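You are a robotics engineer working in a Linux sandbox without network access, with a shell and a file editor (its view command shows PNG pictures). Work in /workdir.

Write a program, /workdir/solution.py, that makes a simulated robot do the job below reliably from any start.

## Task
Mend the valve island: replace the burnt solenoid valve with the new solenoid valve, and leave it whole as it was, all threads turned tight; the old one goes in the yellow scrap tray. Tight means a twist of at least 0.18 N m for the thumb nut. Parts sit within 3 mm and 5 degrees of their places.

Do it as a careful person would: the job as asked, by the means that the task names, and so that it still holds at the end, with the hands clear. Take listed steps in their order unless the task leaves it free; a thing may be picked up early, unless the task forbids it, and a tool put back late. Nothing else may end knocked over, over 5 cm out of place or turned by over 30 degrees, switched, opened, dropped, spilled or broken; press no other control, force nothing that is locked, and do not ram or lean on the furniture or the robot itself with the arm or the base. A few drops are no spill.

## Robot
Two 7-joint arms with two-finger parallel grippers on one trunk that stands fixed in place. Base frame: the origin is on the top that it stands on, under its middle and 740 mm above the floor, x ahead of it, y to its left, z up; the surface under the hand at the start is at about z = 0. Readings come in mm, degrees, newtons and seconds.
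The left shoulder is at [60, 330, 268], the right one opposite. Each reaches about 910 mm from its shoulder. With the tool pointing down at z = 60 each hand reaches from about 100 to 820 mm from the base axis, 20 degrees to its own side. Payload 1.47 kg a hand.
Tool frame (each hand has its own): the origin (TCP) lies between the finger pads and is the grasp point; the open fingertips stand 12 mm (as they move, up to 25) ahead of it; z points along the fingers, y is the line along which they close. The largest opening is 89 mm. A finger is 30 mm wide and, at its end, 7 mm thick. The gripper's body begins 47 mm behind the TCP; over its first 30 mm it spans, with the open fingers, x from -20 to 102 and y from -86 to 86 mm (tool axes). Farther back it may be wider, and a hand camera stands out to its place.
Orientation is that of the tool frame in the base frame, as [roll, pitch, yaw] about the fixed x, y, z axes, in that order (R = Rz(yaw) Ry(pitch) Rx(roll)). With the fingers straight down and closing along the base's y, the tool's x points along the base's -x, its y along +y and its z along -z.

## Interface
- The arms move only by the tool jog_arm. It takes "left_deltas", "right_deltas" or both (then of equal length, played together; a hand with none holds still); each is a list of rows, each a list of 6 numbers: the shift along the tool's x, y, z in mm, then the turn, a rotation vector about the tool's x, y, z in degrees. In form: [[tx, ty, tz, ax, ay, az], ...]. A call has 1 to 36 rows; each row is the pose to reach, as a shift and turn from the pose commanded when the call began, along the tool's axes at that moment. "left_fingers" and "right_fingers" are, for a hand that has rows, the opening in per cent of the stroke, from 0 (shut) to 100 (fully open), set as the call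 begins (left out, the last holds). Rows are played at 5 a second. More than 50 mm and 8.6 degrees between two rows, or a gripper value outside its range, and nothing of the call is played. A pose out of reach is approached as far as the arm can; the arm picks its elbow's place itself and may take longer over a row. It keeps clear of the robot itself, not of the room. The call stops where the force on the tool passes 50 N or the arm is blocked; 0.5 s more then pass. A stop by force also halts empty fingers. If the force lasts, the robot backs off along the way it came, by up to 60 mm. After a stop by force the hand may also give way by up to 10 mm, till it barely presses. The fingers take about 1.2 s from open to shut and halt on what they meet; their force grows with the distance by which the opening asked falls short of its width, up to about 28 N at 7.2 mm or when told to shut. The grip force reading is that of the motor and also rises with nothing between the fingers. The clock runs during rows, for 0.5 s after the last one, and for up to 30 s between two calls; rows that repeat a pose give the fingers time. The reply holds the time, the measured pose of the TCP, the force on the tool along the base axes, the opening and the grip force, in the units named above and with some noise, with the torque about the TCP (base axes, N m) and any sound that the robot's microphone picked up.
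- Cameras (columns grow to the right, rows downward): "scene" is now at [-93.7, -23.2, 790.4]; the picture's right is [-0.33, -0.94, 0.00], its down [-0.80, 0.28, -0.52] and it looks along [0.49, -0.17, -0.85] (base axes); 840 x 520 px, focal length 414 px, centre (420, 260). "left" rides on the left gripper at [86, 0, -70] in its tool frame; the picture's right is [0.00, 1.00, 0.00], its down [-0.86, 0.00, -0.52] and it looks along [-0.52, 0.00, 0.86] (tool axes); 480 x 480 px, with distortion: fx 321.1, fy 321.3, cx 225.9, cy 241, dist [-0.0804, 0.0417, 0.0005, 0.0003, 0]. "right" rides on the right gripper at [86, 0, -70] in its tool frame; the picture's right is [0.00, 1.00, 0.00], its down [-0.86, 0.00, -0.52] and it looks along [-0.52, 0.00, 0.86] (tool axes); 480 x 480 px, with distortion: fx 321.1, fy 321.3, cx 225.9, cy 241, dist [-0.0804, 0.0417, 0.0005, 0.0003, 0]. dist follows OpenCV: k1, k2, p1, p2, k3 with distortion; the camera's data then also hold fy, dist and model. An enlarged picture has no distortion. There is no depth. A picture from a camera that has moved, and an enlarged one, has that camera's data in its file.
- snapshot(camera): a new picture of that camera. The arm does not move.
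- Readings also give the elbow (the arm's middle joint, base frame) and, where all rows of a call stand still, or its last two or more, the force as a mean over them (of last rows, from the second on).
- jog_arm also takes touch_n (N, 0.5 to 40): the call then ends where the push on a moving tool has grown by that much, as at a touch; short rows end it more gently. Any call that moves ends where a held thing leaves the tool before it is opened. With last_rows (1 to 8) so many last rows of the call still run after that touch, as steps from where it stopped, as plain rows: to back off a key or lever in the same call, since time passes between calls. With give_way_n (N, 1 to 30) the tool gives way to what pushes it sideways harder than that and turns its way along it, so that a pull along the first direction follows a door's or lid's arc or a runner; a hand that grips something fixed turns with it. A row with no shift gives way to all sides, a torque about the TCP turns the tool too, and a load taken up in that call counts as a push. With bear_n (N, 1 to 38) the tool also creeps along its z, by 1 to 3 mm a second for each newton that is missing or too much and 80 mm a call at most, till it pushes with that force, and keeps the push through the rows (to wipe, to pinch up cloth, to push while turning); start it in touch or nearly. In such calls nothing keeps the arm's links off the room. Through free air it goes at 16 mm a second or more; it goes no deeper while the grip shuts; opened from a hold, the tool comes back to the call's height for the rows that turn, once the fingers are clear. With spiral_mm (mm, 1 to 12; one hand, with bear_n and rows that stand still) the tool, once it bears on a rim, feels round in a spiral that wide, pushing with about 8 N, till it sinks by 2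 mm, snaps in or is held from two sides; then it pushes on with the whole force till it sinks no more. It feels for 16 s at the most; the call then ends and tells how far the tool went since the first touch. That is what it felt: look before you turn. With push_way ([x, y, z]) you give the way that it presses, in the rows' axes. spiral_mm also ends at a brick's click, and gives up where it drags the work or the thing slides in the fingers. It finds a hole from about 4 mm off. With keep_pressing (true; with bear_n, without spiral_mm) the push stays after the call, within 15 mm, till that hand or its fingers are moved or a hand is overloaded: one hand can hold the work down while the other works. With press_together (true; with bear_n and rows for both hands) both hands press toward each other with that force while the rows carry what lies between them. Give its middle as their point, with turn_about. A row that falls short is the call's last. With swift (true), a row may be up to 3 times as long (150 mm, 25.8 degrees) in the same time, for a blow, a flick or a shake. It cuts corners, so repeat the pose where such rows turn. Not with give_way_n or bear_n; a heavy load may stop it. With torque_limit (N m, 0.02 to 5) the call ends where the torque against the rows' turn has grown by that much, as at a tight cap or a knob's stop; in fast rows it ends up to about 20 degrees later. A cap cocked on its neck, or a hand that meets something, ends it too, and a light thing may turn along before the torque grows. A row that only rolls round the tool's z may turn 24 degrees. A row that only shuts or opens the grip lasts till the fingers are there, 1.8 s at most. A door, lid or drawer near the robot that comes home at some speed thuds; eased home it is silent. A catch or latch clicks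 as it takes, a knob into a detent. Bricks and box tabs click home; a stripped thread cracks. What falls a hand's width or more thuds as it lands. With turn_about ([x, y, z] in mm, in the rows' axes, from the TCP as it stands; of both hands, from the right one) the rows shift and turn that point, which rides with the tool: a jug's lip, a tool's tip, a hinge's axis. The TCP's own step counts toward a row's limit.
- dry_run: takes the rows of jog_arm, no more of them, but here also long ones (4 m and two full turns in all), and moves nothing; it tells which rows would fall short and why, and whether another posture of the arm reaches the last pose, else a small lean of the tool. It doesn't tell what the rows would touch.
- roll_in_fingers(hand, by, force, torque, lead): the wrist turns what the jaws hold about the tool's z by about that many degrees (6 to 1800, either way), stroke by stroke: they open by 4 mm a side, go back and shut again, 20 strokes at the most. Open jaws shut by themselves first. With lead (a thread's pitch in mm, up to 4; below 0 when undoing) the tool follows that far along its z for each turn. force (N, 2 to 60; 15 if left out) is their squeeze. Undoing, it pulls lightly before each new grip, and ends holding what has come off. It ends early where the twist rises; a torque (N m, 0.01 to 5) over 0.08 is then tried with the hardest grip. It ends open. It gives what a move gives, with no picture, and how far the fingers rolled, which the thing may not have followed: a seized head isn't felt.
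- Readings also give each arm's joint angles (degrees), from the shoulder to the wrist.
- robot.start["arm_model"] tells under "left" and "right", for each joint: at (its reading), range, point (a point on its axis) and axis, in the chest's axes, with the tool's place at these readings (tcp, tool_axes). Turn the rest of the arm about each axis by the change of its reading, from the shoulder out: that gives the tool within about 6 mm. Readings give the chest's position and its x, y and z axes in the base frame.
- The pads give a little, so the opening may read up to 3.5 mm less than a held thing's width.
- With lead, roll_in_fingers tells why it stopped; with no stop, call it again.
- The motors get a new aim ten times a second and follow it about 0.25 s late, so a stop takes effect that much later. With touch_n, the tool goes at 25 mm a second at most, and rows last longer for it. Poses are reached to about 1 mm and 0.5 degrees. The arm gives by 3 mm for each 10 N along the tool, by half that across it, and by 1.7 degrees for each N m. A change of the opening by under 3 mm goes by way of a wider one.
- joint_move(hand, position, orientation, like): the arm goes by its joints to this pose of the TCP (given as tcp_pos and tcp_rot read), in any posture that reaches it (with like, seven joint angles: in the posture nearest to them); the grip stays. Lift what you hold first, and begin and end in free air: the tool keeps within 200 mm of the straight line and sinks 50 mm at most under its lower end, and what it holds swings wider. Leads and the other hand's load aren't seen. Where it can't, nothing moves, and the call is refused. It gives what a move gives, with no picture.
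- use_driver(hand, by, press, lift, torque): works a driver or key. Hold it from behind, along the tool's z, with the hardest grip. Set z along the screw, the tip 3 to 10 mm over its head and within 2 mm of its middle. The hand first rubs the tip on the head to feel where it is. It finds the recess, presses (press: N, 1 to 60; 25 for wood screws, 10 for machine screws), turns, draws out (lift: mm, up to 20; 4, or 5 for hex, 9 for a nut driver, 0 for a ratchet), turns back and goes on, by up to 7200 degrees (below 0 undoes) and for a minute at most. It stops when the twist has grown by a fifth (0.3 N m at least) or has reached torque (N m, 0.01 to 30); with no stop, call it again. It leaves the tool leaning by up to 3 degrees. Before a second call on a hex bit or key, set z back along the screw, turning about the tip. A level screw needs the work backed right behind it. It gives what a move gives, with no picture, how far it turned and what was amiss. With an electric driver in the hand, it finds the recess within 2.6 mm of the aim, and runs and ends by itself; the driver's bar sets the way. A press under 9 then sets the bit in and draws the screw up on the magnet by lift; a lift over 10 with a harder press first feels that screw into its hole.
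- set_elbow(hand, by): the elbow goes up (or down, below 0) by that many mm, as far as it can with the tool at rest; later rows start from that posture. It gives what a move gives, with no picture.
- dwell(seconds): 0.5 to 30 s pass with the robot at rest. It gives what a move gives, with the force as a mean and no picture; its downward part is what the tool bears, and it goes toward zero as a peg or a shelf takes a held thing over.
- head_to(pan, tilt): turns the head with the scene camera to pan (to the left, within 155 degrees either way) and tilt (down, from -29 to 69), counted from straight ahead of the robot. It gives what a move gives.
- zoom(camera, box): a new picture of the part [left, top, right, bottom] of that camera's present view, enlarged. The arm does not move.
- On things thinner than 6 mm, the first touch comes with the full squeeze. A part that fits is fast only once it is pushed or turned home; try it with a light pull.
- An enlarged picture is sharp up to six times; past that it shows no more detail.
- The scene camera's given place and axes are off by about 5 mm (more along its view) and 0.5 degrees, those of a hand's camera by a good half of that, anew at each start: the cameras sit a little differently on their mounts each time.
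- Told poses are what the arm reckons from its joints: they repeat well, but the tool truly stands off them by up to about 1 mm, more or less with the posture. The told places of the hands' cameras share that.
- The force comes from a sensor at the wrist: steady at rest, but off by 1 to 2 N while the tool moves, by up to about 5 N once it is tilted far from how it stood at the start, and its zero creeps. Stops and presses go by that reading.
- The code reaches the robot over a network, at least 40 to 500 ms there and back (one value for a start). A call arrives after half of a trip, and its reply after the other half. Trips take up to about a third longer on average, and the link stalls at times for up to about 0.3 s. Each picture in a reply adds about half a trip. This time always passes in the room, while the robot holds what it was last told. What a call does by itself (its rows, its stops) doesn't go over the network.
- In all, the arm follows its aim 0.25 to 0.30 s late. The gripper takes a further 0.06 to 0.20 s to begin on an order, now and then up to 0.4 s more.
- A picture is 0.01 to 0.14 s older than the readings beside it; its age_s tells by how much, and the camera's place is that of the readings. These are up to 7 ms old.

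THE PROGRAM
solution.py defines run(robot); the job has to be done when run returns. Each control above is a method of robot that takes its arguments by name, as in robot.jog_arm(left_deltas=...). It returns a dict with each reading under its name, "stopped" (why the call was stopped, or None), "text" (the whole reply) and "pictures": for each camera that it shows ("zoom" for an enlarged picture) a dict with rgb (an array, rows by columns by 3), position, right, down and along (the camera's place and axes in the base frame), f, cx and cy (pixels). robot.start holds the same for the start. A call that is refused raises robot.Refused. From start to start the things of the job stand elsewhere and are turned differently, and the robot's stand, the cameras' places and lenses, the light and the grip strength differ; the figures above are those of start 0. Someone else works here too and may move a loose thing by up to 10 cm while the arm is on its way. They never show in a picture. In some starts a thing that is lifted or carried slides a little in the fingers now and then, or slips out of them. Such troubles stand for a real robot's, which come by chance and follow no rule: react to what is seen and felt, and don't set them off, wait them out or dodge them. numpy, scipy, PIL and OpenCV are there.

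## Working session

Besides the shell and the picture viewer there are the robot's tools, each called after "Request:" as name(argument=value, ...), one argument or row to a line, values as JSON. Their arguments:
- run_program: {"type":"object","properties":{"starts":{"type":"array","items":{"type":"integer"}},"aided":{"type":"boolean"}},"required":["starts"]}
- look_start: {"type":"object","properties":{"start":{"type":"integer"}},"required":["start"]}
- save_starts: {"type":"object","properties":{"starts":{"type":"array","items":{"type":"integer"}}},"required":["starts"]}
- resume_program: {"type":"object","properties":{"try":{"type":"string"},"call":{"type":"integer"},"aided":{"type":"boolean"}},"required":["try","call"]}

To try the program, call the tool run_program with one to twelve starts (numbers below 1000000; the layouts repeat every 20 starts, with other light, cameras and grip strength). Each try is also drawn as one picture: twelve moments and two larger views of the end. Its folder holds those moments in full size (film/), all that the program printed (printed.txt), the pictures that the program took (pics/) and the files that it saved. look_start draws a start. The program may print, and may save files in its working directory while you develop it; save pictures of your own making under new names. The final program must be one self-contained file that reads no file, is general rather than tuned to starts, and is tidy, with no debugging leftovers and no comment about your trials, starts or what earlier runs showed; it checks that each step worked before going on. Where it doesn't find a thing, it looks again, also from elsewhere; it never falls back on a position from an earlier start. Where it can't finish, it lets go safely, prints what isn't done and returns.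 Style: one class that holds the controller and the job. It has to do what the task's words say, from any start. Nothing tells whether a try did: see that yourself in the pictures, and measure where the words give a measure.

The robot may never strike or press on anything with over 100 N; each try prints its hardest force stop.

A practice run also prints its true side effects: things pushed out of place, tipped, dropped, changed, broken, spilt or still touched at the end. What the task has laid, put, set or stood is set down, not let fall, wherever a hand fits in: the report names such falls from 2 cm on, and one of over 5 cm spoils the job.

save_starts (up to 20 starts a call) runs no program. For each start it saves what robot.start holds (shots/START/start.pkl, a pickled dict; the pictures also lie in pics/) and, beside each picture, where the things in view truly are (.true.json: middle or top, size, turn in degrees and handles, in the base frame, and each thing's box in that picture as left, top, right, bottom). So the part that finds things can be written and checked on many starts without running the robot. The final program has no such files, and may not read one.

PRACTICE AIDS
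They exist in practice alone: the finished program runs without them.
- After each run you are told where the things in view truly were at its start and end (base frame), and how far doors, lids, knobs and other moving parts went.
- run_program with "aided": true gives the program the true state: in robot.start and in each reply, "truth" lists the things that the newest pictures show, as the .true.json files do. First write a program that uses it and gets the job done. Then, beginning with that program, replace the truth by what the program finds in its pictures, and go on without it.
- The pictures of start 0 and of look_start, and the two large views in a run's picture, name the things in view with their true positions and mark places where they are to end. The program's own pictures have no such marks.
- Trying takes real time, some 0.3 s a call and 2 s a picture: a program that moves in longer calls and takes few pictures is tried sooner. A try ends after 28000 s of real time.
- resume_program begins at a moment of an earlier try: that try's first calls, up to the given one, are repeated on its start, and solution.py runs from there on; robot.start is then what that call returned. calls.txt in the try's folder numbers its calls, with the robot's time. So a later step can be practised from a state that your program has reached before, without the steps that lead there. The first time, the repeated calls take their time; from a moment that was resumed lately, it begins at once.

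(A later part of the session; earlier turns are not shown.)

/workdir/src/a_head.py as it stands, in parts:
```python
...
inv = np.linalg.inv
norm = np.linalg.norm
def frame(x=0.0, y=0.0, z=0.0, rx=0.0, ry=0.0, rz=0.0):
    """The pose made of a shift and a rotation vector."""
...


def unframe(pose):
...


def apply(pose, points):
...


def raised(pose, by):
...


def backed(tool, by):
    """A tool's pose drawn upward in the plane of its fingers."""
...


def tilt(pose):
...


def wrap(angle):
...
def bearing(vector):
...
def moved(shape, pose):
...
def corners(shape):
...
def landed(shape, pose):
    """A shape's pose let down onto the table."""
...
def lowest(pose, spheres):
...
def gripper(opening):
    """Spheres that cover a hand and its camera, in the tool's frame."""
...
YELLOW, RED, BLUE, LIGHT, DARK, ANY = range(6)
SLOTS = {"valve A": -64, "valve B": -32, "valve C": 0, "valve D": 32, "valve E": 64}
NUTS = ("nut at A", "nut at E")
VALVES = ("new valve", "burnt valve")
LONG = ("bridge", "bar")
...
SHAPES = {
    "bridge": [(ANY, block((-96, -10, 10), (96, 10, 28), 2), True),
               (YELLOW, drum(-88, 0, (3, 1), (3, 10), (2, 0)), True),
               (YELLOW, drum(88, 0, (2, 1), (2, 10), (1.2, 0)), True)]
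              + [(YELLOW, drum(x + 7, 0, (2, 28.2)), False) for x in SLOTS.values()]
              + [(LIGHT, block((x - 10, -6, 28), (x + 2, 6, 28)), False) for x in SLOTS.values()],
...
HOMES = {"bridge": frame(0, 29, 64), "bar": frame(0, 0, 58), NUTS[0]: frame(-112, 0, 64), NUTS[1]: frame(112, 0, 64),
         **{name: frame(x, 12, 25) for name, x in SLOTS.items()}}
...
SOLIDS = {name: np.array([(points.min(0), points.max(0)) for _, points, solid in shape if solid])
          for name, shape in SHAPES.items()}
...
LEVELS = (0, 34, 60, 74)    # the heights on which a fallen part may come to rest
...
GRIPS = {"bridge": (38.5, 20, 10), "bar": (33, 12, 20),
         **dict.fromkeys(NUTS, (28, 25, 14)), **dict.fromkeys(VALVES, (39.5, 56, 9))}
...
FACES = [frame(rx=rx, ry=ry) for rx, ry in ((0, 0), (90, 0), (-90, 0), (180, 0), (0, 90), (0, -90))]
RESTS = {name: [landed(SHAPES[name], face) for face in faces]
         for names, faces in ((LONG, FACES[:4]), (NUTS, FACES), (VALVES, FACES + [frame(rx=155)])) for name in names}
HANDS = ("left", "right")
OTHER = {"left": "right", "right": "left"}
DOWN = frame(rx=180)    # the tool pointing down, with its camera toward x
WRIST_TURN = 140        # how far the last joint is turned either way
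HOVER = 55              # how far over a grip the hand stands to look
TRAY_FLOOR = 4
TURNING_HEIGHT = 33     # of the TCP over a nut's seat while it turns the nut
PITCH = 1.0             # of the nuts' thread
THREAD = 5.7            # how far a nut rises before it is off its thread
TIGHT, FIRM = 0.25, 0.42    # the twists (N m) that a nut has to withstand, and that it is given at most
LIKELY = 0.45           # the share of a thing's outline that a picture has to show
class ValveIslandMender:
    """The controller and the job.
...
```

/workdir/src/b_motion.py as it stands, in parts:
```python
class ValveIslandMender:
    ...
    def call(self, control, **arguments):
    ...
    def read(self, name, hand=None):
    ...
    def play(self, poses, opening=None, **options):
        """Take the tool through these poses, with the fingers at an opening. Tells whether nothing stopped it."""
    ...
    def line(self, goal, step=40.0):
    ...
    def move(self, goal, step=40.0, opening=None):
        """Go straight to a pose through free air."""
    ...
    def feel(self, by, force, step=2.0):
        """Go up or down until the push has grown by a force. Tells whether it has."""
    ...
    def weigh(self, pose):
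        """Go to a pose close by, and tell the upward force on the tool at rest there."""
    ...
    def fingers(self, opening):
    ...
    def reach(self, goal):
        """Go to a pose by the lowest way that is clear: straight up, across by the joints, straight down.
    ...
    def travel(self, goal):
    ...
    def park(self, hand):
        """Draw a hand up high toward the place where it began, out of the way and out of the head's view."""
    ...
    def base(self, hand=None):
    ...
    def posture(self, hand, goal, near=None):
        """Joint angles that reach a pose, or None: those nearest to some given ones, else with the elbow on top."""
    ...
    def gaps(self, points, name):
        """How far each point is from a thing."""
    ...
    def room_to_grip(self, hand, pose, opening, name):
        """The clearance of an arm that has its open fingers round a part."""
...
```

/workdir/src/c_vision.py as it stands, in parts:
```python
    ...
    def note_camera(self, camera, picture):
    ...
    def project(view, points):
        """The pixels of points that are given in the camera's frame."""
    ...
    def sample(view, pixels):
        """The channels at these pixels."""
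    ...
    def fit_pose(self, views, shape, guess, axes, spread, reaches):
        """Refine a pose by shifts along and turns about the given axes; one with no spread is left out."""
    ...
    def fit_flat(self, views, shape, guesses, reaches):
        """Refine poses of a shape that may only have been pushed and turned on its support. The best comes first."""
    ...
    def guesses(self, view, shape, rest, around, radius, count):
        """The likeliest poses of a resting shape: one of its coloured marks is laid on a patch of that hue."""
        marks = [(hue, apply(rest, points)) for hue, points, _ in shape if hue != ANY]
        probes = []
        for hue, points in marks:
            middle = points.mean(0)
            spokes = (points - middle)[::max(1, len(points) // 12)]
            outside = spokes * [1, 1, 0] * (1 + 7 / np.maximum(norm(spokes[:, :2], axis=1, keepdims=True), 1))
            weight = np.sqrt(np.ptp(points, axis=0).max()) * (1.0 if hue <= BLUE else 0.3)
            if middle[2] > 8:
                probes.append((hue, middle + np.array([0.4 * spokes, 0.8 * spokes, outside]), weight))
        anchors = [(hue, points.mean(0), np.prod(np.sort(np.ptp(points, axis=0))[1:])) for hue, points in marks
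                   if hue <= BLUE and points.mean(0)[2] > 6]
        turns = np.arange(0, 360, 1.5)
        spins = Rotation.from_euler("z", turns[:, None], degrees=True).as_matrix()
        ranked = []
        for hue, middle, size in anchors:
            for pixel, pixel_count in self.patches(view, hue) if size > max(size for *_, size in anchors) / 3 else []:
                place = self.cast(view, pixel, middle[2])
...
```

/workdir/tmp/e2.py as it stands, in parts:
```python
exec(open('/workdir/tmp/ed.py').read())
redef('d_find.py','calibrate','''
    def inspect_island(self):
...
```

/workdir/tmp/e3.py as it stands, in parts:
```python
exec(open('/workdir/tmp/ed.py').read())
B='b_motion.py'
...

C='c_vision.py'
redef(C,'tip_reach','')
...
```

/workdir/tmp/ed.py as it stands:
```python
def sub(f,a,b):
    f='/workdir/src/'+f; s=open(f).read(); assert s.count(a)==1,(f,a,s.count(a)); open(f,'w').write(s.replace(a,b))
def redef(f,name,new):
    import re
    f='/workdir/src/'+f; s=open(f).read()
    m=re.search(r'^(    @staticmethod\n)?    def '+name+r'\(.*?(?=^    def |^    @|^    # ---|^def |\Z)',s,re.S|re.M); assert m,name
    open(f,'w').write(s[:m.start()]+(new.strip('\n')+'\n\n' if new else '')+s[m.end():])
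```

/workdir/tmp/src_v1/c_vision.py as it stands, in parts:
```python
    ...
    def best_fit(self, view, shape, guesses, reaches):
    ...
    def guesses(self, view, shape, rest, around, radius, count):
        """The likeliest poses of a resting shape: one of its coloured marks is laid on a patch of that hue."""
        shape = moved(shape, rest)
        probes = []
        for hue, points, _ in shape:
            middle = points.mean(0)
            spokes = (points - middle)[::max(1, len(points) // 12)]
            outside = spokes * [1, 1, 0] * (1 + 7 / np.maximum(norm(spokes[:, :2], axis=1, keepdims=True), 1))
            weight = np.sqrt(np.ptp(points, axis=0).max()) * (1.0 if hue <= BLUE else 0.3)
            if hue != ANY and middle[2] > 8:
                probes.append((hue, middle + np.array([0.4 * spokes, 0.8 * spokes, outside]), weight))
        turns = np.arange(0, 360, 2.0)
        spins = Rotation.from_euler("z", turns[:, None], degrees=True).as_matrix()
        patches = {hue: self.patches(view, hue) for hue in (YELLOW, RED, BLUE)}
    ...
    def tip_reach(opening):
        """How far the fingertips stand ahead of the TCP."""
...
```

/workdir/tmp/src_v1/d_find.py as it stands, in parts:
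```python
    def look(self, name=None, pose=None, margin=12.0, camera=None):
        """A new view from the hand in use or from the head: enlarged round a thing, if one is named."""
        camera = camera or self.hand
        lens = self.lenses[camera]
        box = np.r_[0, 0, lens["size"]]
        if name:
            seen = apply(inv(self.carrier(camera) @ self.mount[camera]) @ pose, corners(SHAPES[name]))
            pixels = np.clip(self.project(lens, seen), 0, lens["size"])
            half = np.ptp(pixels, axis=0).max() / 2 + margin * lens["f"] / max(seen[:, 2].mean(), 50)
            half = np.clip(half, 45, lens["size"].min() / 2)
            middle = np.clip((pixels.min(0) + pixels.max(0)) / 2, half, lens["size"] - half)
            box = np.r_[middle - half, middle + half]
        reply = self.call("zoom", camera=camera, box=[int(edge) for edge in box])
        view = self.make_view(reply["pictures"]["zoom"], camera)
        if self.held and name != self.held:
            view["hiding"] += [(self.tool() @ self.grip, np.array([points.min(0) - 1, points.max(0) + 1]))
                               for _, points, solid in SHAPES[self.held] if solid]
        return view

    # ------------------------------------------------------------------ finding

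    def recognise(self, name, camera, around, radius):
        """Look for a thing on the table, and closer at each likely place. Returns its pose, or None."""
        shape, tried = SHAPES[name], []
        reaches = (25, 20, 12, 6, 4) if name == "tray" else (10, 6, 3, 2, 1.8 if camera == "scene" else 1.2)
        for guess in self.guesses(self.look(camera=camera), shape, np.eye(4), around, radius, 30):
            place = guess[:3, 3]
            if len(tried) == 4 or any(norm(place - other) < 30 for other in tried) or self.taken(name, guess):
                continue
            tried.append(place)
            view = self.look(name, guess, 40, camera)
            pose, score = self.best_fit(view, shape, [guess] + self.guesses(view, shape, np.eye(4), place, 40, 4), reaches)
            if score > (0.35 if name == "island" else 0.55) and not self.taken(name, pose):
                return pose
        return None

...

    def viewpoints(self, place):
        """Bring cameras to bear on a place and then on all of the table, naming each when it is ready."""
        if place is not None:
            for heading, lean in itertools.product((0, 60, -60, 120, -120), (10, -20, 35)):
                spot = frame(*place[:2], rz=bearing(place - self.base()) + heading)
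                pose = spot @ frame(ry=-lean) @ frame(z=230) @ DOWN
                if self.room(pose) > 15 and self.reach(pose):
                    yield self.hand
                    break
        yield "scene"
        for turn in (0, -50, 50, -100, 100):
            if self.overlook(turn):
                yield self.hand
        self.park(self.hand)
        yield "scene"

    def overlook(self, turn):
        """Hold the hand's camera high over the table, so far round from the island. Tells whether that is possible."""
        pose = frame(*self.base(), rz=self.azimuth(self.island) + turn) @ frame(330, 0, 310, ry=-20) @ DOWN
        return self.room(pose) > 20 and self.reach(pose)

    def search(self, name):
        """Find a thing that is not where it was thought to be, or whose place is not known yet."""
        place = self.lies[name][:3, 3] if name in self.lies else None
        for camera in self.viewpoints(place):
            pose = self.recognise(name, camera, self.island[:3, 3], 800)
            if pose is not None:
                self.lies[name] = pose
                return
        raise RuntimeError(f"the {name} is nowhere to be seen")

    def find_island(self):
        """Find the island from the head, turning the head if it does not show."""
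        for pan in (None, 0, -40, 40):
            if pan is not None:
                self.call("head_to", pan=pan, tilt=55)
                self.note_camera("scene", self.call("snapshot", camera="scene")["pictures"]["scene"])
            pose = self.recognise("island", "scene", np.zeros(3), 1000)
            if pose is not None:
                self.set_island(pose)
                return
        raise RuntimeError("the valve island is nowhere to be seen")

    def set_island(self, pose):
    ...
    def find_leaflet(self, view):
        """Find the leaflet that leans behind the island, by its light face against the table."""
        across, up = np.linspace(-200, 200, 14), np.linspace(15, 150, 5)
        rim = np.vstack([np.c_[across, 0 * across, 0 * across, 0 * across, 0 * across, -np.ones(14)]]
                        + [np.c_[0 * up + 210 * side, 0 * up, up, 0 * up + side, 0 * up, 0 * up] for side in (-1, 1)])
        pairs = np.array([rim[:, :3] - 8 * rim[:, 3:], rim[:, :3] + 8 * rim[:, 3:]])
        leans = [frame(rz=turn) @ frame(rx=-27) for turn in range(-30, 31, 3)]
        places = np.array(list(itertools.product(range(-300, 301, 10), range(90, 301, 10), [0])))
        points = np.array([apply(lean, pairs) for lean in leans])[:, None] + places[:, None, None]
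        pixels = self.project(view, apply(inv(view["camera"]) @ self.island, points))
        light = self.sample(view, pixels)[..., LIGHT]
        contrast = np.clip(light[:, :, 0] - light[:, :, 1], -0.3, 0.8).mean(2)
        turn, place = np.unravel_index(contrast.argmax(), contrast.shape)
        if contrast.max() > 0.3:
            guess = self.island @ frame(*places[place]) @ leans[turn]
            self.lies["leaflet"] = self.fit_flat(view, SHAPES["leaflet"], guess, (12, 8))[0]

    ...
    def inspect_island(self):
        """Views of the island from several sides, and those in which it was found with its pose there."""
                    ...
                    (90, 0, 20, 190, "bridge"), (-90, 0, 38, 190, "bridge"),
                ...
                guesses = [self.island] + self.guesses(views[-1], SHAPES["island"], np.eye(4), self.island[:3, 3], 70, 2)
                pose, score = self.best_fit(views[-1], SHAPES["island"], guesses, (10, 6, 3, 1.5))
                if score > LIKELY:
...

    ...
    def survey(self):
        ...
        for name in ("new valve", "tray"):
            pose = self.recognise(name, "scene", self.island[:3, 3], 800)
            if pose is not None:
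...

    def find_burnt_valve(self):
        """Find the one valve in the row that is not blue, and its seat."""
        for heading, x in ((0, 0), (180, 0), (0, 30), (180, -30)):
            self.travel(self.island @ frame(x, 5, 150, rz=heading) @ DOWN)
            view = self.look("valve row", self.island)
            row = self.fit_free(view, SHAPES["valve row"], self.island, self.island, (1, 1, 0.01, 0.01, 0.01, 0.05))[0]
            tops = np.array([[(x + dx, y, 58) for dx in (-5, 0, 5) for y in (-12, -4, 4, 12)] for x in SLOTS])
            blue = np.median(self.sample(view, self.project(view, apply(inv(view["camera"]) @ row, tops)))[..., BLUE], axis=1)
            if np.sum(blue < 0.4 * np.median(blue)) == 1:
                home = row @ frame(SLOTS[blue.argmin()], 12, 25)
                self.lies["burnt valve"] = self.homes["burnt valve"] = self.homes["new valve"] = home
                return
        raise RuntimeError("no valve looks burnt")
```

```bash
cd /workdir && cat > tmp/e4.py <<'EOF'
exec(open('/workdir/tmp/ed.py').read())
C='c_vision.py'
sub(C,'''        marks = [(hue, apply(rest, points)) for hue, points, _ in shape if hue != ANY]
''','''        shape = moved(shape, rest)
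        foot = corners(shape)[:, 2].min()
        marks = [(hue, points) for hue, points, _ in shape if hue != ANY and points[:, 2].mean() > foot + 4.5]
''')
sub(C,'''            if middle[2] > 8:
                probes.append(''','''            probes.append(''')
sub(C,'''for hue, points in marks
                   if hue <= BLUE and points.mean(0)[2] > 6]''','''
                   for hue, points in marks if hue <= BLUE]''')
sub(C,'[1:])) \n','[1:]))\n')
D='d_find.py'
sub(D,'''        if self.held and name != self.held:
            view["hiding"] += [(self.tool() @ self.grip, np.array([points.min(0) - 1, points.max(0) + 1]))
                               for _, points, solid in SHAPES[self.held] if solid]
''','''        if self.held and name != self.held:
            view["hiding"] += [(self.tool() @ self.grip, box + [[-1], [1]]) for box in SOLIDS[self.held]]
        if "manifold" in self.lies:
            view["hiding"].append((self.island, SOLIDS["manifold"][0] + [[1], [-1]]))
''')
redef(D,'recognise','''
    def plausible(self, name, pose):
        """Whether a thing can lie so: where no other one is, and on the table or on another."""
        points = apply(pose, corners(SHAPES[name]))
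        others = [other for other in self.lies if other != name]
        return (all(self.gaps(points.mean(0), other) > 3 for other in others)
                and (points[:, 2].min() < 6 or any(self.gaps(points, other).min() < 20 for other in others)))

    def conjectures(self, name, view, rests, around, radius, count):
        return [guess for rest in rests for guess in self.guesses(view, SHAPES[name], rest, around, radius, count)
                if self.plausible(name, guess)]

    def identify(self, name, views, rests, guess, finest):
        """The pose of a thing near a guess that the views bear out best, and how well."""
        shape = SHAPES[name]
        reaches = (25, 20, 12, 6, 4) if name == "tray" else (10, 5, 2.5, finest)
        guesses = [pose for view in views[:2]
                   for pose in self.conjectures(name, view, rests, guess[:3, 3], 60, 2 if rests[1:] else 4)]
        fits = self.fit_flat(views, shape, [guess] + guesses, reaches)
        if rests[1:]:
            askew = [self.fit_pose(views, shape, pose, pose @ frame(*corners(shape).mean(0)), (8,) * 6, (10,) + reaches)
                     for pose, _ in fits[:5]]
            fits = ([(pose, score - 0.07) for pose, score in askew]
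                    + [(pose, score) for pose, score in fits if np.allclose(pose, landed(shape, pose), atol=0.5)])
        return max(fits, key=lambda fit: fit[1] * self.plausible(name, fit[0]))

    def recognise(self, name, camera, rests=(np.eye(4),), near=None, wrong=()):
        """Look for a thing, and closer at each likely place but the wrong ones. Returns its pose, or None."""
        guesses = self.conjectures(name, self.look(camera=camera), rests, self.island[:3, 3], 1000, 30)
        if near is not None:
            guesses.sort(key=lambda guess: norm((guess - near)[:2, 3]))
        tried = list(wrong)
        for guess in guesses:
            if len(tried) < len(wrong) + 6 and all(norm((guess - other)[:3, 3]) > 35 for other in tried):
                tried.append(guess)
                view = self.look(name, guess, 40, camera)
                pose, score = self.identify(name, [view], rests, guess, 1.8 if camera == "scene" else 1.2)
                if score > (0.35 if name == "island" else 0.5) and self.plausible(name, pose):
                    return pose
        return None

    def stations(self, place, height):
        """Poses from which the hand's camera looks down on a place, each from another side."""
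        for heading in (0, 120, -120, 60, -60, 180):
            spot = frame(*place[:2, 3], rz=self.azimuth(place) + heading)
            poses = [spot @ frame(ry=-lean) @ frame(z=height) @ DOWN for lean in (10, -20, 35)]
            yield from itertools.islice((pose for pose in poses if self.room(pose) > 15), 1)

    def examine(self, name, rests, guess):
        """Look at a part from several sides to see how it lies. Returns its pose, or None if it is not that part."""
        views = []
        for station in self.stations(guess, 220 if name in LONG else 170):
            if len(views) < 3 and self.reach(station):
                views.append(self.look(name, guess, 25))
        if len(views) < 2:
            return guess
        pose, score = self.identify(name, views, rests, guess, 1.0)
        return pose if score > LIKELY else None
''')
redef(D,'taken','')
redef(D,'viewpoints','''
    def viewpoints(self, place):
        """Bring cameras to bear on a place and then on all of the table, naming each when it is ready."""
        if place is not None:
            for station in itertools.islice(self.stations(place, 230), 3):
                if self.reach(station):
                    yield self.hand
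        yield "scene"
        for turn in (0, -50, 50, -100, 100):
            if self.overlook(turn):
                yield self.hand
        self.park(self.hand)
        yield from self.head_round()

    def head_round(self):
        """Turn the head from side to side, beginning where it is, naming its camera each time it is ready."""
        yield "scene"
        for pan in (0, -50, 50, 100, -100):
            self.call("head_to", pan=pan, tilt=58)
            self.note_camera("scene", self.call("snapshot", camera="scene")["pictures"]["scene"])
            yield "scene"
''')
redef(D,'search','''
    def search(self, name):
        """Find a thing that is not where it was thought to be, or whose place is not known yet."""
        self.use(self.worker)
        last, wrong = self.lies.pop(name, None), []
        rests = [raised(rest, level) for level in LEVELS for rest in RESTS[name]] if name in RESTS else [np.eye(4)]
        for camera in self.viewpoints(last):
            guess = self.recognise(name, camera, rests, last, wrong)
            if guess is None:
                continue
            pose = self.examine(name, rests, guess) if name in RESTS else guess
            if pose is not None:
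                turned = name == "bar" and pose[:3, 0] @ last[:3, 0] < 0
                self.lies[name] = pose @ frame(rz=180 * turned)
                return
            wrong.append(guess)
        raise RuntimeError(f"the {name} is nowhere to be seen")
''')
redef(D,'find_island','''
    def find_island(self):
        for camera in self.head_round():
            pose = self.recognise("island", camera)
            if pose is not None:
                return self.set_island(pose)
        raise RuntimeError("the valve island is nowhere to be seen")
''')
sub(D,'self.fit_flat(view, SHAPES["leaflet"], guess, (12, 8))[0]','self.fit_flat([view], SHAPES["leaflet"], [guess], (12, 8))[0][0]')
sub(D,'self.best_fit(views[-1], SHAPES["island"], guesses, (10, 6, 3, 1.5))','self.fit_flat(views[-1:], SHAPES["island"], guesses, (10, 6, 3, 1.5))[0]')
sub(D,'self.recognise(name, "scene", self.island[:3, 3], 800)','self.recognise(name, "scene")')
redef(D,'find_burnt_valve','''
    def find_burnt_valve(self):
        """Find the one valve in the row that is not blue, and its seat."""
        self.use(self.worker)
        tops = np.array([[(x + dx, y, 58) for dx in (-5, 0, 5) for y in (-12, -4, 4, 12)] for x in SLOTS.values()])
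        for heading, x in ((0, 0), (180, 0), (0, 30), (180, -30)):
            if not self.reach(self.island @ frame(x, 5, 150, rz=heading) @ DOWN):
                continue
            view = self.look("valve row", self.island)
            row = self.fit_pose([view], SHAPES["valve row"], self.island, self.island, (1, 1, 0, 0, 0, 0), (4, 2.5, 1.5, 0.8))[0]
            blue = np.median(self.sample(view, self.project(view, apply(inv(view["camera"]) @ row, tops)))[..., BLUE], axis=1)
            if np.sum(blue < 0.4 * np.median(blue)) == 1:
                slot = list(SLOTS)[blue.argmin()]
                del self.lies[slot]
                self.lies["burnt valve"] = self.homes["burnt valve"] = self.homes["new valve"] = row @ HOMES[slot]
                return
        raise RuntimeError("no valve looks burnt")
''')
EOF
python3 tmp/e4.py
cat > src/e_job.py <<'EOF'

    # ------------------------------------------------------------------ choosing a grip

    @staticmethod
    def upright_hold(name, turn, lean=0):
        """The tool's pose in a part's frame for its usual grip: turned about the upright, and leaning with the camera up."""
        return frame(z=GRIPS[name][0] - 14, rz=turn) @ frame(ry=-lean) @ frame(z=14) @ DOWN

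    @staticmethod
    def spare_depth(tool, opening):
        """How far the tool may go on along its fingers before the hand is about to touch the table."""
        return (lowest(tool, gripper(opening)) - 1.5) / -tool[2, 2] if tool[2, 2] < -0.3 else -999.0

    def holds(self, name, pose):
        """Ways to hold a part that lies so: (cost, the tool's pose in the part's frame, width, is it the usual grip).

        The other grips cost the more, the less they bite and the more tipped they have to leave the part.
        """
        if tilt(pose) < 45:
            for turn, lean in itertools.product(range(0, 360, 90 if name in NUTS else 180), (0, 15) if name in VALVES else (0,)):
                yield lean / 8, self.upright_hold(name, turn, lean), GRIPS[name][1], True
        body, lying = SHAPES[name][0][1], landed(SHAPES[name], pose)
        middle = frame(*body.mean(0)) @ max(FACES, key=lambda face: (pose @ face)[2, 2])
        offsets = [(-55, 0), (55, 0)] if name in LONG else [(0, shift) for shift in range(-9, 10, 3)]
        for turn, lean, (along, shift) in itertools.product(range(0, 360, 90), range(-30, 61, 15), offsets):
            hold = middle @ frame(rz=turn) @ frame(along, ry=-lean) @ frame(shift) @ DOWN
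            width = np.ptp(body @ hold[:3, 1])
            if width > 60 or name not in LONG and abs(hold[2, 1]) > 0.5:
                continue
            hold = hold @ frame(z=-tip_reach(width))
            for rest in sorted(RESTS[name], key=tilt):
                depth = min(10, self.spare_depth(lying @ hold, width), self.spare_depth(rest @ hold, width))
                if depth > -3:
                    cost = 10 + tilt(rest) / 4 - min(depth, 15 - abs(shift), 6) + abs(lean) / 15
                    yield cost, hold @ frame(z=depth), width, False
                    break

    def grasps(self, name, hands):
        """The ways in which these hands can take a loose part, best first: (hand, hold, width, gap, can it be fitted so)."""
        pose, queue = self.lies[name], []
        for (cost, hold, width, usual), hand in itertools.product(self.holds(name, pose), hands):
            fit = usual and hand == self.worker and (
                name in NUTS or self.posture(hand, self.homes[name] @ hold) is not None)
            if not fit:
                cost += 15 + norm(pose[:3, 3] - self.base(hand)) / 100 + 5 * (hand != self.worker)
            queue.append((cost, len(queue), None, hand, hold, width, fit))
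        heapq.heapify(queue)
        while queue:
            cost, index, room, hand, hold, width, fit = heapq.heappop(queue)
            if room is not None:
                yield hand, hold, width, 10 + min(room, 12), fit
            elif (room := self.room_to_grip(hand, pose @ hold, width + 10, name)) > 0:
                heapq.heappush(queue, (cost + max(0, 12 - room), index, room, hand, hold, width, fit))

    # ------------------------------------------------------------------ handling

    def use(self, hand):
        """Go on with a hand; the one used till now is parked if it is the other."""
        if hand != self.hand:
            self.park(self.hand)
            self.hand = hand

    def approach(self, name):
        """Bring a hand over a loose part, for the best grip that it can get to. Returns that way to take it."""
        for hand, hold, width, gap, fit in itertools.islice(self.grasps(name, HANDS), 40):
            hover = backed(self.lies[name] @ hold, HOVER)
            if self.room_to_grip(hand, hover, 89, name) > 6:
                self.use(hand)
                if self.reach(hover):
                    return hold, width, gap, fit
        raise RuntimeError(f"no hand can get at the {name}")

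    def close_on(self, name, hold, width, gap):
        """From above, go down round a part and grip it. Tells whether it is held."""
        grasp = self.lies[name] @ hold
        self.move(backed(grasp, HOVER), opening=width + gap)
        if not self.feel(-HOVER, 6, 5):
            self.fingers(0)
            if abs(self.read("opening") - width) < 3.6:
                del self.lies[name]
                self.note_held(name, width, grasp, hold)
                return True
            self.fingers(width + gap)
        self.move(backed(grasp, HOVER))
        return False

    def note_held(self, name, width, grasp, hold):
        """The fingers centre a part, but along their faces it stays where it was."""
        offset = unframe(inv(self.tool()) @ grasp) * [1, 0, 1, 0, 1, 0]
        self.held, self.width = name, width
        self.grip = self.seems = frame(*offset) @ inv(hold)
        seems, score = self.sight(self.look(name, self.tool() @ self.grip, 15), 1 if self.hand == self.worker else 4)
        if score > LIKELY:
            self.seems = seems

    def pick(self, name):
        """Take a loose part up. Tells whether it can be fitted as it is held."""
        for attempt in range(8):
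            hold, width, gap, fit = self.approach(name)
            believed = self.lies[name]
            pose, score = self.fit_flat([self.look(name, believed, 25)], SHAPES[name], [believed], (12, 8, 4, 2.5, 1.5, 0.8))[0]
            shift = unframe(inv(believed) @ pose)
            if name in NUTS:
                pose, shift = frame(*(pose - believed)[:3, 3]) @ believed if tilt(pose) % 180 < 1 else pose, shift[:5]
            if score < LIKELY:
                self.search(name)
                continue
            self.lies[name] = pose
            if norm(shift) > 8:
                continue
            if self.close_on(name, hold, width, gap):
                self.move(backed(self.aim[self.hand], 25))
                return fit
            self.search(name)
        raise RuntimeError(f"the {name} cannot be gripped")

    def sight(self, view, scale):
        """The held part's pose in the tool's frame as a view shows it, and how well, if it slid by about so many mm."""
        tool, pads = self.tool(), frame(z=18)
        reaches = [reach for reach in (12, 8, 4, 2.5, 1.5, 0.8) if reach <= 3 * scale]
        pose, score = self.fit_pose([view], SHAPES[self.held], tool @ self.seems, tool @ pads,
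                                    np.array([0.5, 0.5, 1, 0, 0.8, 0]) * scale, reaches)
        shift = unframe(inv(tool @ pads) @ pose @ inv(self.seems) @ pads) * [1, 0, 1, 0, 1, 0]
        return pads @ frame(*shift) @ inv(pads) @ self.seems, score

    def regard(self):
        """Look at the held part, and allow for it if it has slid in the fingers."""
        view = self.look(self.held, self.tool() @ self.grip, 15)
        near, far = self.sight(view, 1), self.sight(view, 4)
        seems, score = far if far[1] > near[1] + 0.1 else near
        before, after = (apply(inv(self.mount[self.hand]) @ pose, corners(SHAPES[self.held])) for pose in (self.seems, seems))
        if score > LIKELY and np.median(norm(np.cross(before, after), axis=1) / norm(before, axis=1)) > 0.7:
            self.grip, self.seems = seems @ inv(self.seems) @ self.grip, seems

    def height_over(self, pose):
        return (self.tool() @ self.grip)[2, 3] - pose[2, 3]

    def release(self, gap, pose):
        """Open the fingers, and draw them up off the part, which lies at a pose."""
        name, self.held = self.held, None
        self.lies[name] = pose
        self.fingers(self.width + gap)
        self.move(backed(self.aim[self.hand], HOVER))

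    def set_down(self, pose):
        """Lay the held part at a pose, by touch. Tells whether the place was free and could be reached."""
        if not self.reach(raised(pose, 20) @ inv(self.grip)):
            return False
        self.regard()
        self.move(raised(pose, 14) @ inv(self.grip))
        if not self.feel(-24, 3) or self.height_over(pose) > 8:
            self.move(raised(self.aim[self.hand], 15))
            return False
        self.release(12, pose)
        return True

    def best_rest(self):
        """The most upright way in which the part can be laid down as it is held."""
        return max(RESTS[self.held], key=lambda rest: min(self.spare_depth(rest @ inv(self.grip), self.width), -4) - tilt(rest) / 90)

    def bare_places(self, name):
        """Places with enough bare table round them for a part that lies along the island, nearest first."""
        free = self.bare.copy()
        for other in self.lies:
            free &= self.gaps(self.cells, other) > (35 if other == "new valve" else 5)
        length = np.ptp(corners(SHAPES[name]), axis=0).max()
        size = (np.array([length, 20 if name in LONG else length]) + 50) // 20 * 2 + 1
        free = cv2.erode(free.astype(np.uint8), np.ones(size.astype(int), np.uint8), borderValue=0) > 0
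        places = self.cells[free & (norm(self.cells - self.base(self.worker), axis=-1) > 235)]
        return places[np.argsort(norm(places - self.tool()[:3, 3], axis=1))]

    def put_aside(self):
        """Lay the held part, as upright as may be, at the nearest place where the working hand can take it again."""
        name, rest = self.held, self.best_rest()
        holds = sorted(self.holds(name, rest), key=lambda hold: hold[0])[:2]
        yaws = bearing(self.island[:3, 0]) + np.array((0, 180) if name in LONG else (0, 180, 90, 270, 45, 135, 225, 315))
        tried = []
        for place, yaw in itertools.product(self.bare_places(name)[::3], yaws):
            pose = frame(*place, rz=yaw) @ rest
            if (len(tried) < 5 and all(norm(place - other) > 50 for other in tried)
                    and self.room_to_grip(self.hand, pose @ inv(self.grip), self.width + 14, name) > 18
                    and any(self.room_to_grip(self.worker, pose @ hold, width + 14, name) > 18 for _, hold, width, _ in holds)):
                if self.set_down(pose):
                    return
                tried.append(place)
        raise RuntimeError(f"there is no room for the {name}")

    def pass_over(self):
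        """Let the other hand take the part from the one that holds it still. Tells whether it has."""
        name, giver, grip, held_width = self.held, self.hand, self.grip, self.width
        self.held, self.lies[name], self.hand = None, self.tool() @ grip, OTHER[giver]
        for _, hold, width, _, _ in itertools.islice(self.grasps(name, [self.hand]), 3):
            if self.reach(backed(self.lies[name] @ hold, HOVER)) and self.close_on(name, hold, width, 26):
                pose, self.hand, self.width, taken_width = self.tool() @ self.grip, giver, held_width, self.width
                self.release(26, pose)
                self.use(OTHER[giver])
                self.held, self.width = name, taken_width
                del self.lies[name]
                return True
        self.use(giver)
        self.held = name
        del self.lies[name]
        return False

    def hand_over(self):
        """Roll the held bridge or bar a quarter turn toward upright, by way of the other hand."""
        name, rest = self.held, self.best_rest()
        roll = np.degrees(np.arctan2(rest[2, 1], rest[2, 2]))
        toward = np.sign(self.base()[1])
        for x, z, y, yaw in itertools.product((330, 260, 400), (130, 190), (0, -80, 80), (0, 180, 30, 210, -30, 150)):
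            pose = frame(x, y, z, rz=yaw) @ frame(rx=roll - np.copysign(50, roll))
            tool = pose @ inv(self.grip)
            if tool[1, 2] * toward < 0 and self.room(tool) > 30 and self.reach(tool):
                self.regard()
                if self.pass_over():
                    return
        raise RuntimeError(f"the {name} cannot be passed to the other hand")

    def rearrange(self):
        """Lay the held part down so that it can be gripped better, and see how it has come to lie."""
        name = self.held
        if name in LONG and tilt(self.best_rest()) > 45:
            self.hand_over()
        self.put_aside()
        self.search(name)

    def seated(self, name):
        offset = inv(self.homes[name]) @ self.lies[name]
        return norm(offset[:2, 3]) < 4 and offset[2, 3] < GRIPS[name][2] + 2 and tilt(offset) < 10

    def carry(self, name, deliver):
        """Take a part and deliver it; if it gets away, find it and take it anew."""
        for _ in range(16):
            try:
                if self.seated(name):
                    self.unscrew(name) if name in NUTS else self.pull_out(name)
                elif deliver == self.put_aside and np.allclose(self.lies[name][2], (0, 0, 1, 0), atol=0.01):
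                    return
                elif not self.pick(name):
                    self.rearrange()
                    continue
                return deliver()
            except InterruptedError as trouble:
                print(trouble)
                self.fingers(self.width + 7)
                self.move(backed(self.aim[self.hand], 30), opening=89)
                self.search(name)
        raise RuntimeError(f"the {name} cannot be carried")

    # ------------------------------------------------------------------ work on the island

    def grip_seated(self, name, turn):
        hold = self.upright_hold(name, turn)
        for _ in range(3):
            self.travel(raised(self.lies[name] @ hold, HOVER))
            if self.close_on(name, hold, GRIPS[name][1], 7):
                return
        raise RuntimeError(f"the {name} cannot be gripped in its seat")

    def pull_out(self, name):
        """Draw a part straight up out of its seat."""
        facing = bearing(self.lies[name][:3, 0]) - self.azimuth(self.lies[name])
        self.grip_seated(name, 0 if abs(wrap(facing)) < 90 else 180)
        if self.feel(GRIPS[name][2] + 12, 35, 5):
            raise RuntimeError(f"the {name} does not come out")
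        self.move(raised(self.aim[self.hand], max(0.0, 95 - self.height_over(self.island))))
        self.regard()

    def enter(self, home, rest, force):
        """Feel the held part into its seat and push it down to a height. Tells the force while it hung free."""
        entry = GRIPS[self.held][2]
        for attempt in range(5):
            self.travel(raised(home, max(entry + 8, 96 - home[2, 3])) @ inv(self.grip))
            self.regard()
            self.move(raised(home, self.height_over(home)) @ inv(self.grip))
            slack = self.read("ft_force")[2]
            if self.feel(entry + 3 - self.height_over(home), 5, 5):
                continue
            self.feel(-entry - 5, 4)
            if attempt and self.height_over(home) > entry - 4:
                down = inv(self.aim[self.hand])[:3, :3] @ [0, 0, -1]
                self.play([self.aim[self.hand]] * 2, bear_n=8, spiral_mm=2 + attempt, push_way=down.tolist())
            self.feel(rest - self.height_over(home) - force / 2.5, force)
            if self.height_over(home) < rest + 2:
                return slack
        raise RuntimeError(f"the {self.held} does not go into its seat")

    def plug_in(self):
        """Push the held valve or bridge home, and try it with a light pull."""
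        name, home = self.held, self.homes[self.held]
        for force in (20, 26, 32):
            slack = self.enter(home, 0, force)
            seated = raised(self.aim[self.hand], self.tool()[2, 3] - self.aim[self.hand][2, 3])
            if any(self.weigh(raised(seated, by)) < slack - 3 for by in (1.2, 2.1, 3)):
                self.weigh(raised(seated, -2))
                return self.release(7, home)
        raise RuntimeError(f"the {name} does not snap home")

    def lay_bar(self):
        self.enter(self.homes["bar"], 0, 6)
        self.release(7, self.homes["bar"])

    def scrap(self):
        """Set the held valve down in the middle of the tray."""
        for _ in range(4):
            tray = self.lies["tray"]
            poses = [tray @ frame(z=TRAY_FLOOR, rz=turn) for turn in range(0, 360, 30)]
            pose = max(poses, key=lambda pose: min(15, self.room(raised(pose, 20) @ inv(self.grip))))
            self.travel(raised(pose, 100) @ inv(self.grip))
            seen, score = self.fit_flat([self.look("tray", tray, 30)], SHAPES["tray"], [tray], (20, 12, 6, 4))[0]
            if score < LIKELY:
                self.search("tray")
                continue
            self.lies["tray"] = seen
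            if self.set_down(seen @ inv(tray) @ pose):
                return
        raise RuntimeError("the burnt valve cannot be set down in the tray")

    # ------------------------------------------------------------------ the thumb nuts

    def stroke_ends(self, name):
        """The least and the greatest heading for turning a nut at which opening fingers miss the post beside it."""
        azimuth = self.azimuth(self.homes[name])
        post = bearing(self.island[:3, :3] @ [-17 * np.sign(HOMES[name][0, 3]), 20, 0])
        return [next(azimuth + sense * turn for turn in range(WRIST_TURN - 4, 60, -2)
                     if not 32 < abs(wrap(2 * (azimuth + sense * turn + 90 - post))) < 94) for sense in (-1, 1)]

    def roll(self, name, start, end, rise, step=23.0):
        """The tool's poses on a nut's axis from one heading to another, so far over the usual height."""
        place = self.homes[name][:3, 3] + [0, 0, TURNING_HEIGHT + rise]
        return [frame(*place, rz=heading) @ DOWN for heading in np.linspace(start, end, int(abs(end - start) / step) + 2)]

    def heading(self, name):
        azimuth = self.azimuth(self.homes[name])
        return azimuth + wrap(bearing(self.aim[self.hand][:3, 0]) - azimuth)

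    def wind_back(self, name, end, rise=0.0):
        """Open the fingers and turn the wrist to a heading, high enough to pass the post."""
        rows = self.roll(name, self.heading(name), end, max(rise, 3.5)) + self.roll(name, end, end, rise)[:1]
        if not self.play([self.aim[self.hand]] + rows, GRIPS[name][1] + 7):
            raise RuntimeError("the hand met something on its way")

    def stroke(self, name, start, end, rise, step, limit):
        """Take a fresh grip on a nut and turn it. Tells whether the twist rose to the limit."""
        self.wind_back(name, start)
        stopped = not self.play([self.aim[self.hand]] + self.roll(name, start, end, rise, step), 0, torque_limit=limit)
        if abs(self.read("opening") - GRIPS[name][1]) > 3.6:
            raise InterruptedError(f"The {name} is not between the fingers.")
        return stopped

    def unscrew(self, name):
        """Turn a nut off, stroke by stroke, till a light pull lifts it."""
        low, high = self.stroke_ends(name)
        lead, risen = PITCH * (high - low) / 360, (self.lies[name] - self.homes[name])[2, 3]
        self.grip_seated(name, low - bearing(self.lies[name][:3, 0]))
        self.held, self.lies[name] = None, self.homes[name]
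        slack = self.weigh(self.aim[self.hand])
        for _ in range(18):
            if self.stroke(name, low, high, lead, 23, 1.5):
                raise RuntimeError(f"the {name} does not turn")
            risen += lead
            if risen > THREAD and self.weigh(raised(self.aim[self.hand], 3)) > slack - 3 and not self.feel(16, 8, 4):
                del self.lies[name]
                self.note_held(name, GRIPS[name][1], self.tool(), self.upright_hold(name, 0))
                return self.move(raised(self.aim[self.hand], 12))
        raise RuntimeError(f"the {name} does not come off")

    def screw_on(self):
        """Set the held nut on its stud and turn it down till it is tight."""
        name, home = self.held, self.homes[self.held]
        low, high = self.stroke_ends(name)
        self.enter(frame(*home[:3, 3], rz=high - bearing(inv(self.grip)[:3, 0])), THREAD, 6)
        self.held, self.lies[name], sunk = None, home, 0.0
        for _ in range(16):
            stopped = self.stroke(name, high, low, -0.7 if sunk else -1.5, 23, 0.1)
            sunk += PITCH * (high - self.heading(name)) / 360
            if stopped and self.stroke(name, high, high - 60, 0, 3, TIGHT):
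                if sunk < THREAD - 2:
                    raise InterruptedError(f"The {name} jams before it is down.")
                self.stroke(name, high, high - 60, 0, 3, FIRM)
                return self.wind_back(name, self.heading(name), HOVER / 2)
        raise RuntimeError(f"the {name} does not get tight")

    # ------------------------------------------------------------------ the job

    def let_go(self):
        """Set down what is held, at a bare place or else where the hand is, and draw the open hand up."""
        try:
            if self.held:
                self.put_aside()
        except (RuntimeError, InterruptedError) as trouble:
            print(trouble)
        if self.held:
            self.held = None
            self.feel(-self.tool()[2, 3], 4, 5)
        self.fingers(min(89.0, self.read("opening") + 8))
        self.play(self.line(raised(self.aim[self.hand], max(0.0, 220 - self.aim[self.hand][2, 3]))))

    def steps(self):
        return [("look round", self.survey),
                ("take the contact bridge off", lambda: self.carry("bridge", self.put_aside)),
                ("take the nut at A off", lambda: self.carry(NUTS[0], self.put_aside)),
                ("take the nut at E off", lambda: self.carry(NUTS[1], self.put_aside)),
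                ("take the clamp bar off", lambda: self.carry("bar", self.put_aside)),
                ("find the burnt valve", self.find_burnt_valve),
                ("put the burnt valve in the tray", lambda: self.carry("burnt valve", self.scrap)),
                ("plug the new valve in", lambda: self.carry("new valve", self.plug_in)),
                ("lay the clamp bar on", lambda: self.carry("bar", self.lay_bar)),
                ("tighten the nut at A", lambda: self.carry(NUTS[0], self.screw_on)),
                ("tighten the nut at E", lambda: self.carry(NUTS[1], self.screw_on)),
                ("plug the contact bridge on", lambda: self.carry("bridge", self.plug_in))]

    def mend(self):
        steps = self.steps()
        for index, (words, step) in enumerate(steps):
            try:
                step()
            except (RuntimeError, self.robot.Refused) as trouble:
                print(f"Stopped: {trouble}. Not done: {'; '.join(words for words, _ in steps[index:])}.")
                break
            print("Done:", words)
        self.let_go()


def run(robot):
    ValveIslandMender(robot).mend()
EOF
grep -cE "unscrew r \{'fingers': 0\}" runs/022_start10/log.txt; grep -E "unscrew/weigh|screw_on/twist r" runs/022_start10/log.txt | sed -E 's/ +/ /g' | cut -c1-150 | head -40
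```

```text
16
#62 t135 unscrew/weigh r [-112. -0.4 105.8] h-113.2 t0.2 F[-0.1 -0.1 -0.5] Tz0.01 op24.0 
#95 t228 unscrew/weigh r [111.9 -0. 105.8] h-153.1 t0.2 F[ 0.1 -0.1 -0.4] Tz0.0 op24.0 
#196 t399 screw_on/twist r {'torque_limit': 0.1, 'fingers': 0} [-112.2 -0.3 102.2] h-25.1 t0.2 F[ 0.6 -1.4 3.3] Tz0.03 op24.0 yaw [43.0] grip 27.9
#198 t408 screw_on/twist r {'torque_limit': 0.1, 'fingers': 0} [-112.2 -0.2 101.2] h-25.1 t0.2 F[-0.1 0.2 0.3] Tz0.01 op24.0 yaw [131.0] grip 28.1
#200 t416 screw_on/twist r {'torque_limit': 0.1, 'fingers': 0} [-112.3 -0.1 100.8] h-25.4 t0.2 F[-2.5 -1.5 1.1] Tz0.01 op24.0 yaw [-138.0] grip 27.7
#202 t424 screw_on/twist r {'torque_limit': 0.1, 'fingers': 0} [-112.2 -0. 99.7] h-25.3 t0.2 F[-0.1 -0.1 0.2] Tz-0.02 op24.0 yaw [-49.0] grip 28.0
#204 t432 screw_on/twist r {'torque_limit': 0.1, 'fingers': 0} [-112.4 0.1 98.7] h-25.4 t0.3 F[-2.6 -0.8 0.2] Tz0.01 op24.0 yaw [41.0] grip 28.2
#206 t441 screw_on/twist r {'torque_limit': 0.1, 'fingers': 0} [-112.3 -0.2 97.7] h-25.2 t0.1 F[0.3 0. 0.1] Tz-0.03 op24.0 yaw [131.0] grip 28.3
#208 t450 screw_on/twist r {'torque_limit': 0.1, 'fingers': 0} [-112.4 -0.2 97.5] h-25.2 t0.2 F[ 0.9 -1. 1.3] Tz-0.02 op24.0 yaw [-138.0] grip 27.9
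#210 t458 screw_on/twist r {'torque_limit': 0.1, 'fingers': 0} [-112.4 -0.1 96.4] h-23.2 t0.2 F[ 0.2 -0.2 0.3] Tz-0.09 op24.0 STOP14 torque yaw [-46.0
#212 t466 screw_on/twist r {'torque_limit': 0.25, 'fingers': 0} [-112.2 -0. 96.7] h-127.4 t0.1 F[0.1 0.1 0.3] Tz-0.07 op24.0 STOP8 torque yaw [-60.0] 
#214 t472 screw_on/twist r {'torque_limit': 0.42, 'fingers': 0} [-112.2 -0.2 97.3] h-136.8 t0.0 F[0.1 0.1 0. ] Tz-0.09 op24.0 STOP11 torque yaw [-68.0
#233 t508 screw_on/twist r {'torque_limit': 0.1, 'fingers': 0} [112.4 0.2 101.7] h-65.3 t0.1 F[ 0.6 -0.4 0.5] Tz0.03 op24.0 yaw [47.0] grip 27.5
#235 t516 screw_on/twist r {'torque_limit': 0.1, 'fingers': 0} [111.9 0.8 100.8] h-65.4 t0.1 F[-1.8 1.8 0.2] Tz0.01 op24.0 yaw [136.0] grip 28.3
#237 t526 screw_on/twist r {'torque_limit': 0.1, 'fingers': 0} [112.5 0.2 100.3] h-65.1 t0.1 F[0.2 0.1 0.3] Tz0.03 op24.0 yaw [-133.0] grip 27.7
#239 t534 screw_on/twist r {'torque_limit': 0.1, 'fingers': 0} [112.1 0.5 99.2] h-65.3 t0.0 F[0.3 0. 0. ] Tz0.01 op24.0 yaw [-44.0] grip 26.9
#241 t542 screw_on/twist r {'torque_limit': 0.1, 'fingers': 0} [112.2 0.7 98.9] h-65.4 t0.1 F[0.6 0.6 0.2] Tz0.02 op24.0 yaw [46.0] grip 27.7
#243 t550 screw_on/twist r {'torque_limit': 0.1, 'fingers': 0} [112.3 0.5 98.1] h-65.3 t0.1 F[-0.1 0.6 0.1] Tz0.0 op24.0 yaw [136.0] grip 27.4
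#245 t559 screw_on/twist r {'torque_limit': 0.1, 'fingers': 0} [112.1 0.7 97.2] h-65.2 t0.0 F[0.3 0.6 0. ] Tz-0.03 op24.0 yaw [-134.0] grip 27.7
#247 t567 screw_on/twist r {'torque_limit': 0.1, 'fingers': 0} [112.1 0.6 96.7] h-65.0 t0.1 F[-0.2 0.2 0.3] Tz-0.04 op24.0 STOP14 torque yaw [-43.0] g
#249 t575 screw_on/twist r {'torque_limit': 0.25, 'fingers': 0} [112.5 0.4 97.4] h-166.1 t0.2 F[0.1 0.1 0.7] Tz-0.06 op24.0 STOP8 torque yaw [-53.0] g
#251 t582 screw_on/twist r {'torque_limit': 0.42, 'fingers': 0} [111.6 0.3 97.2] h-176.7 t0.1 F[0.2 0.4 0.2] Tz-0.1 op24.0 STOP12 torque yaw [-63.0] g
```

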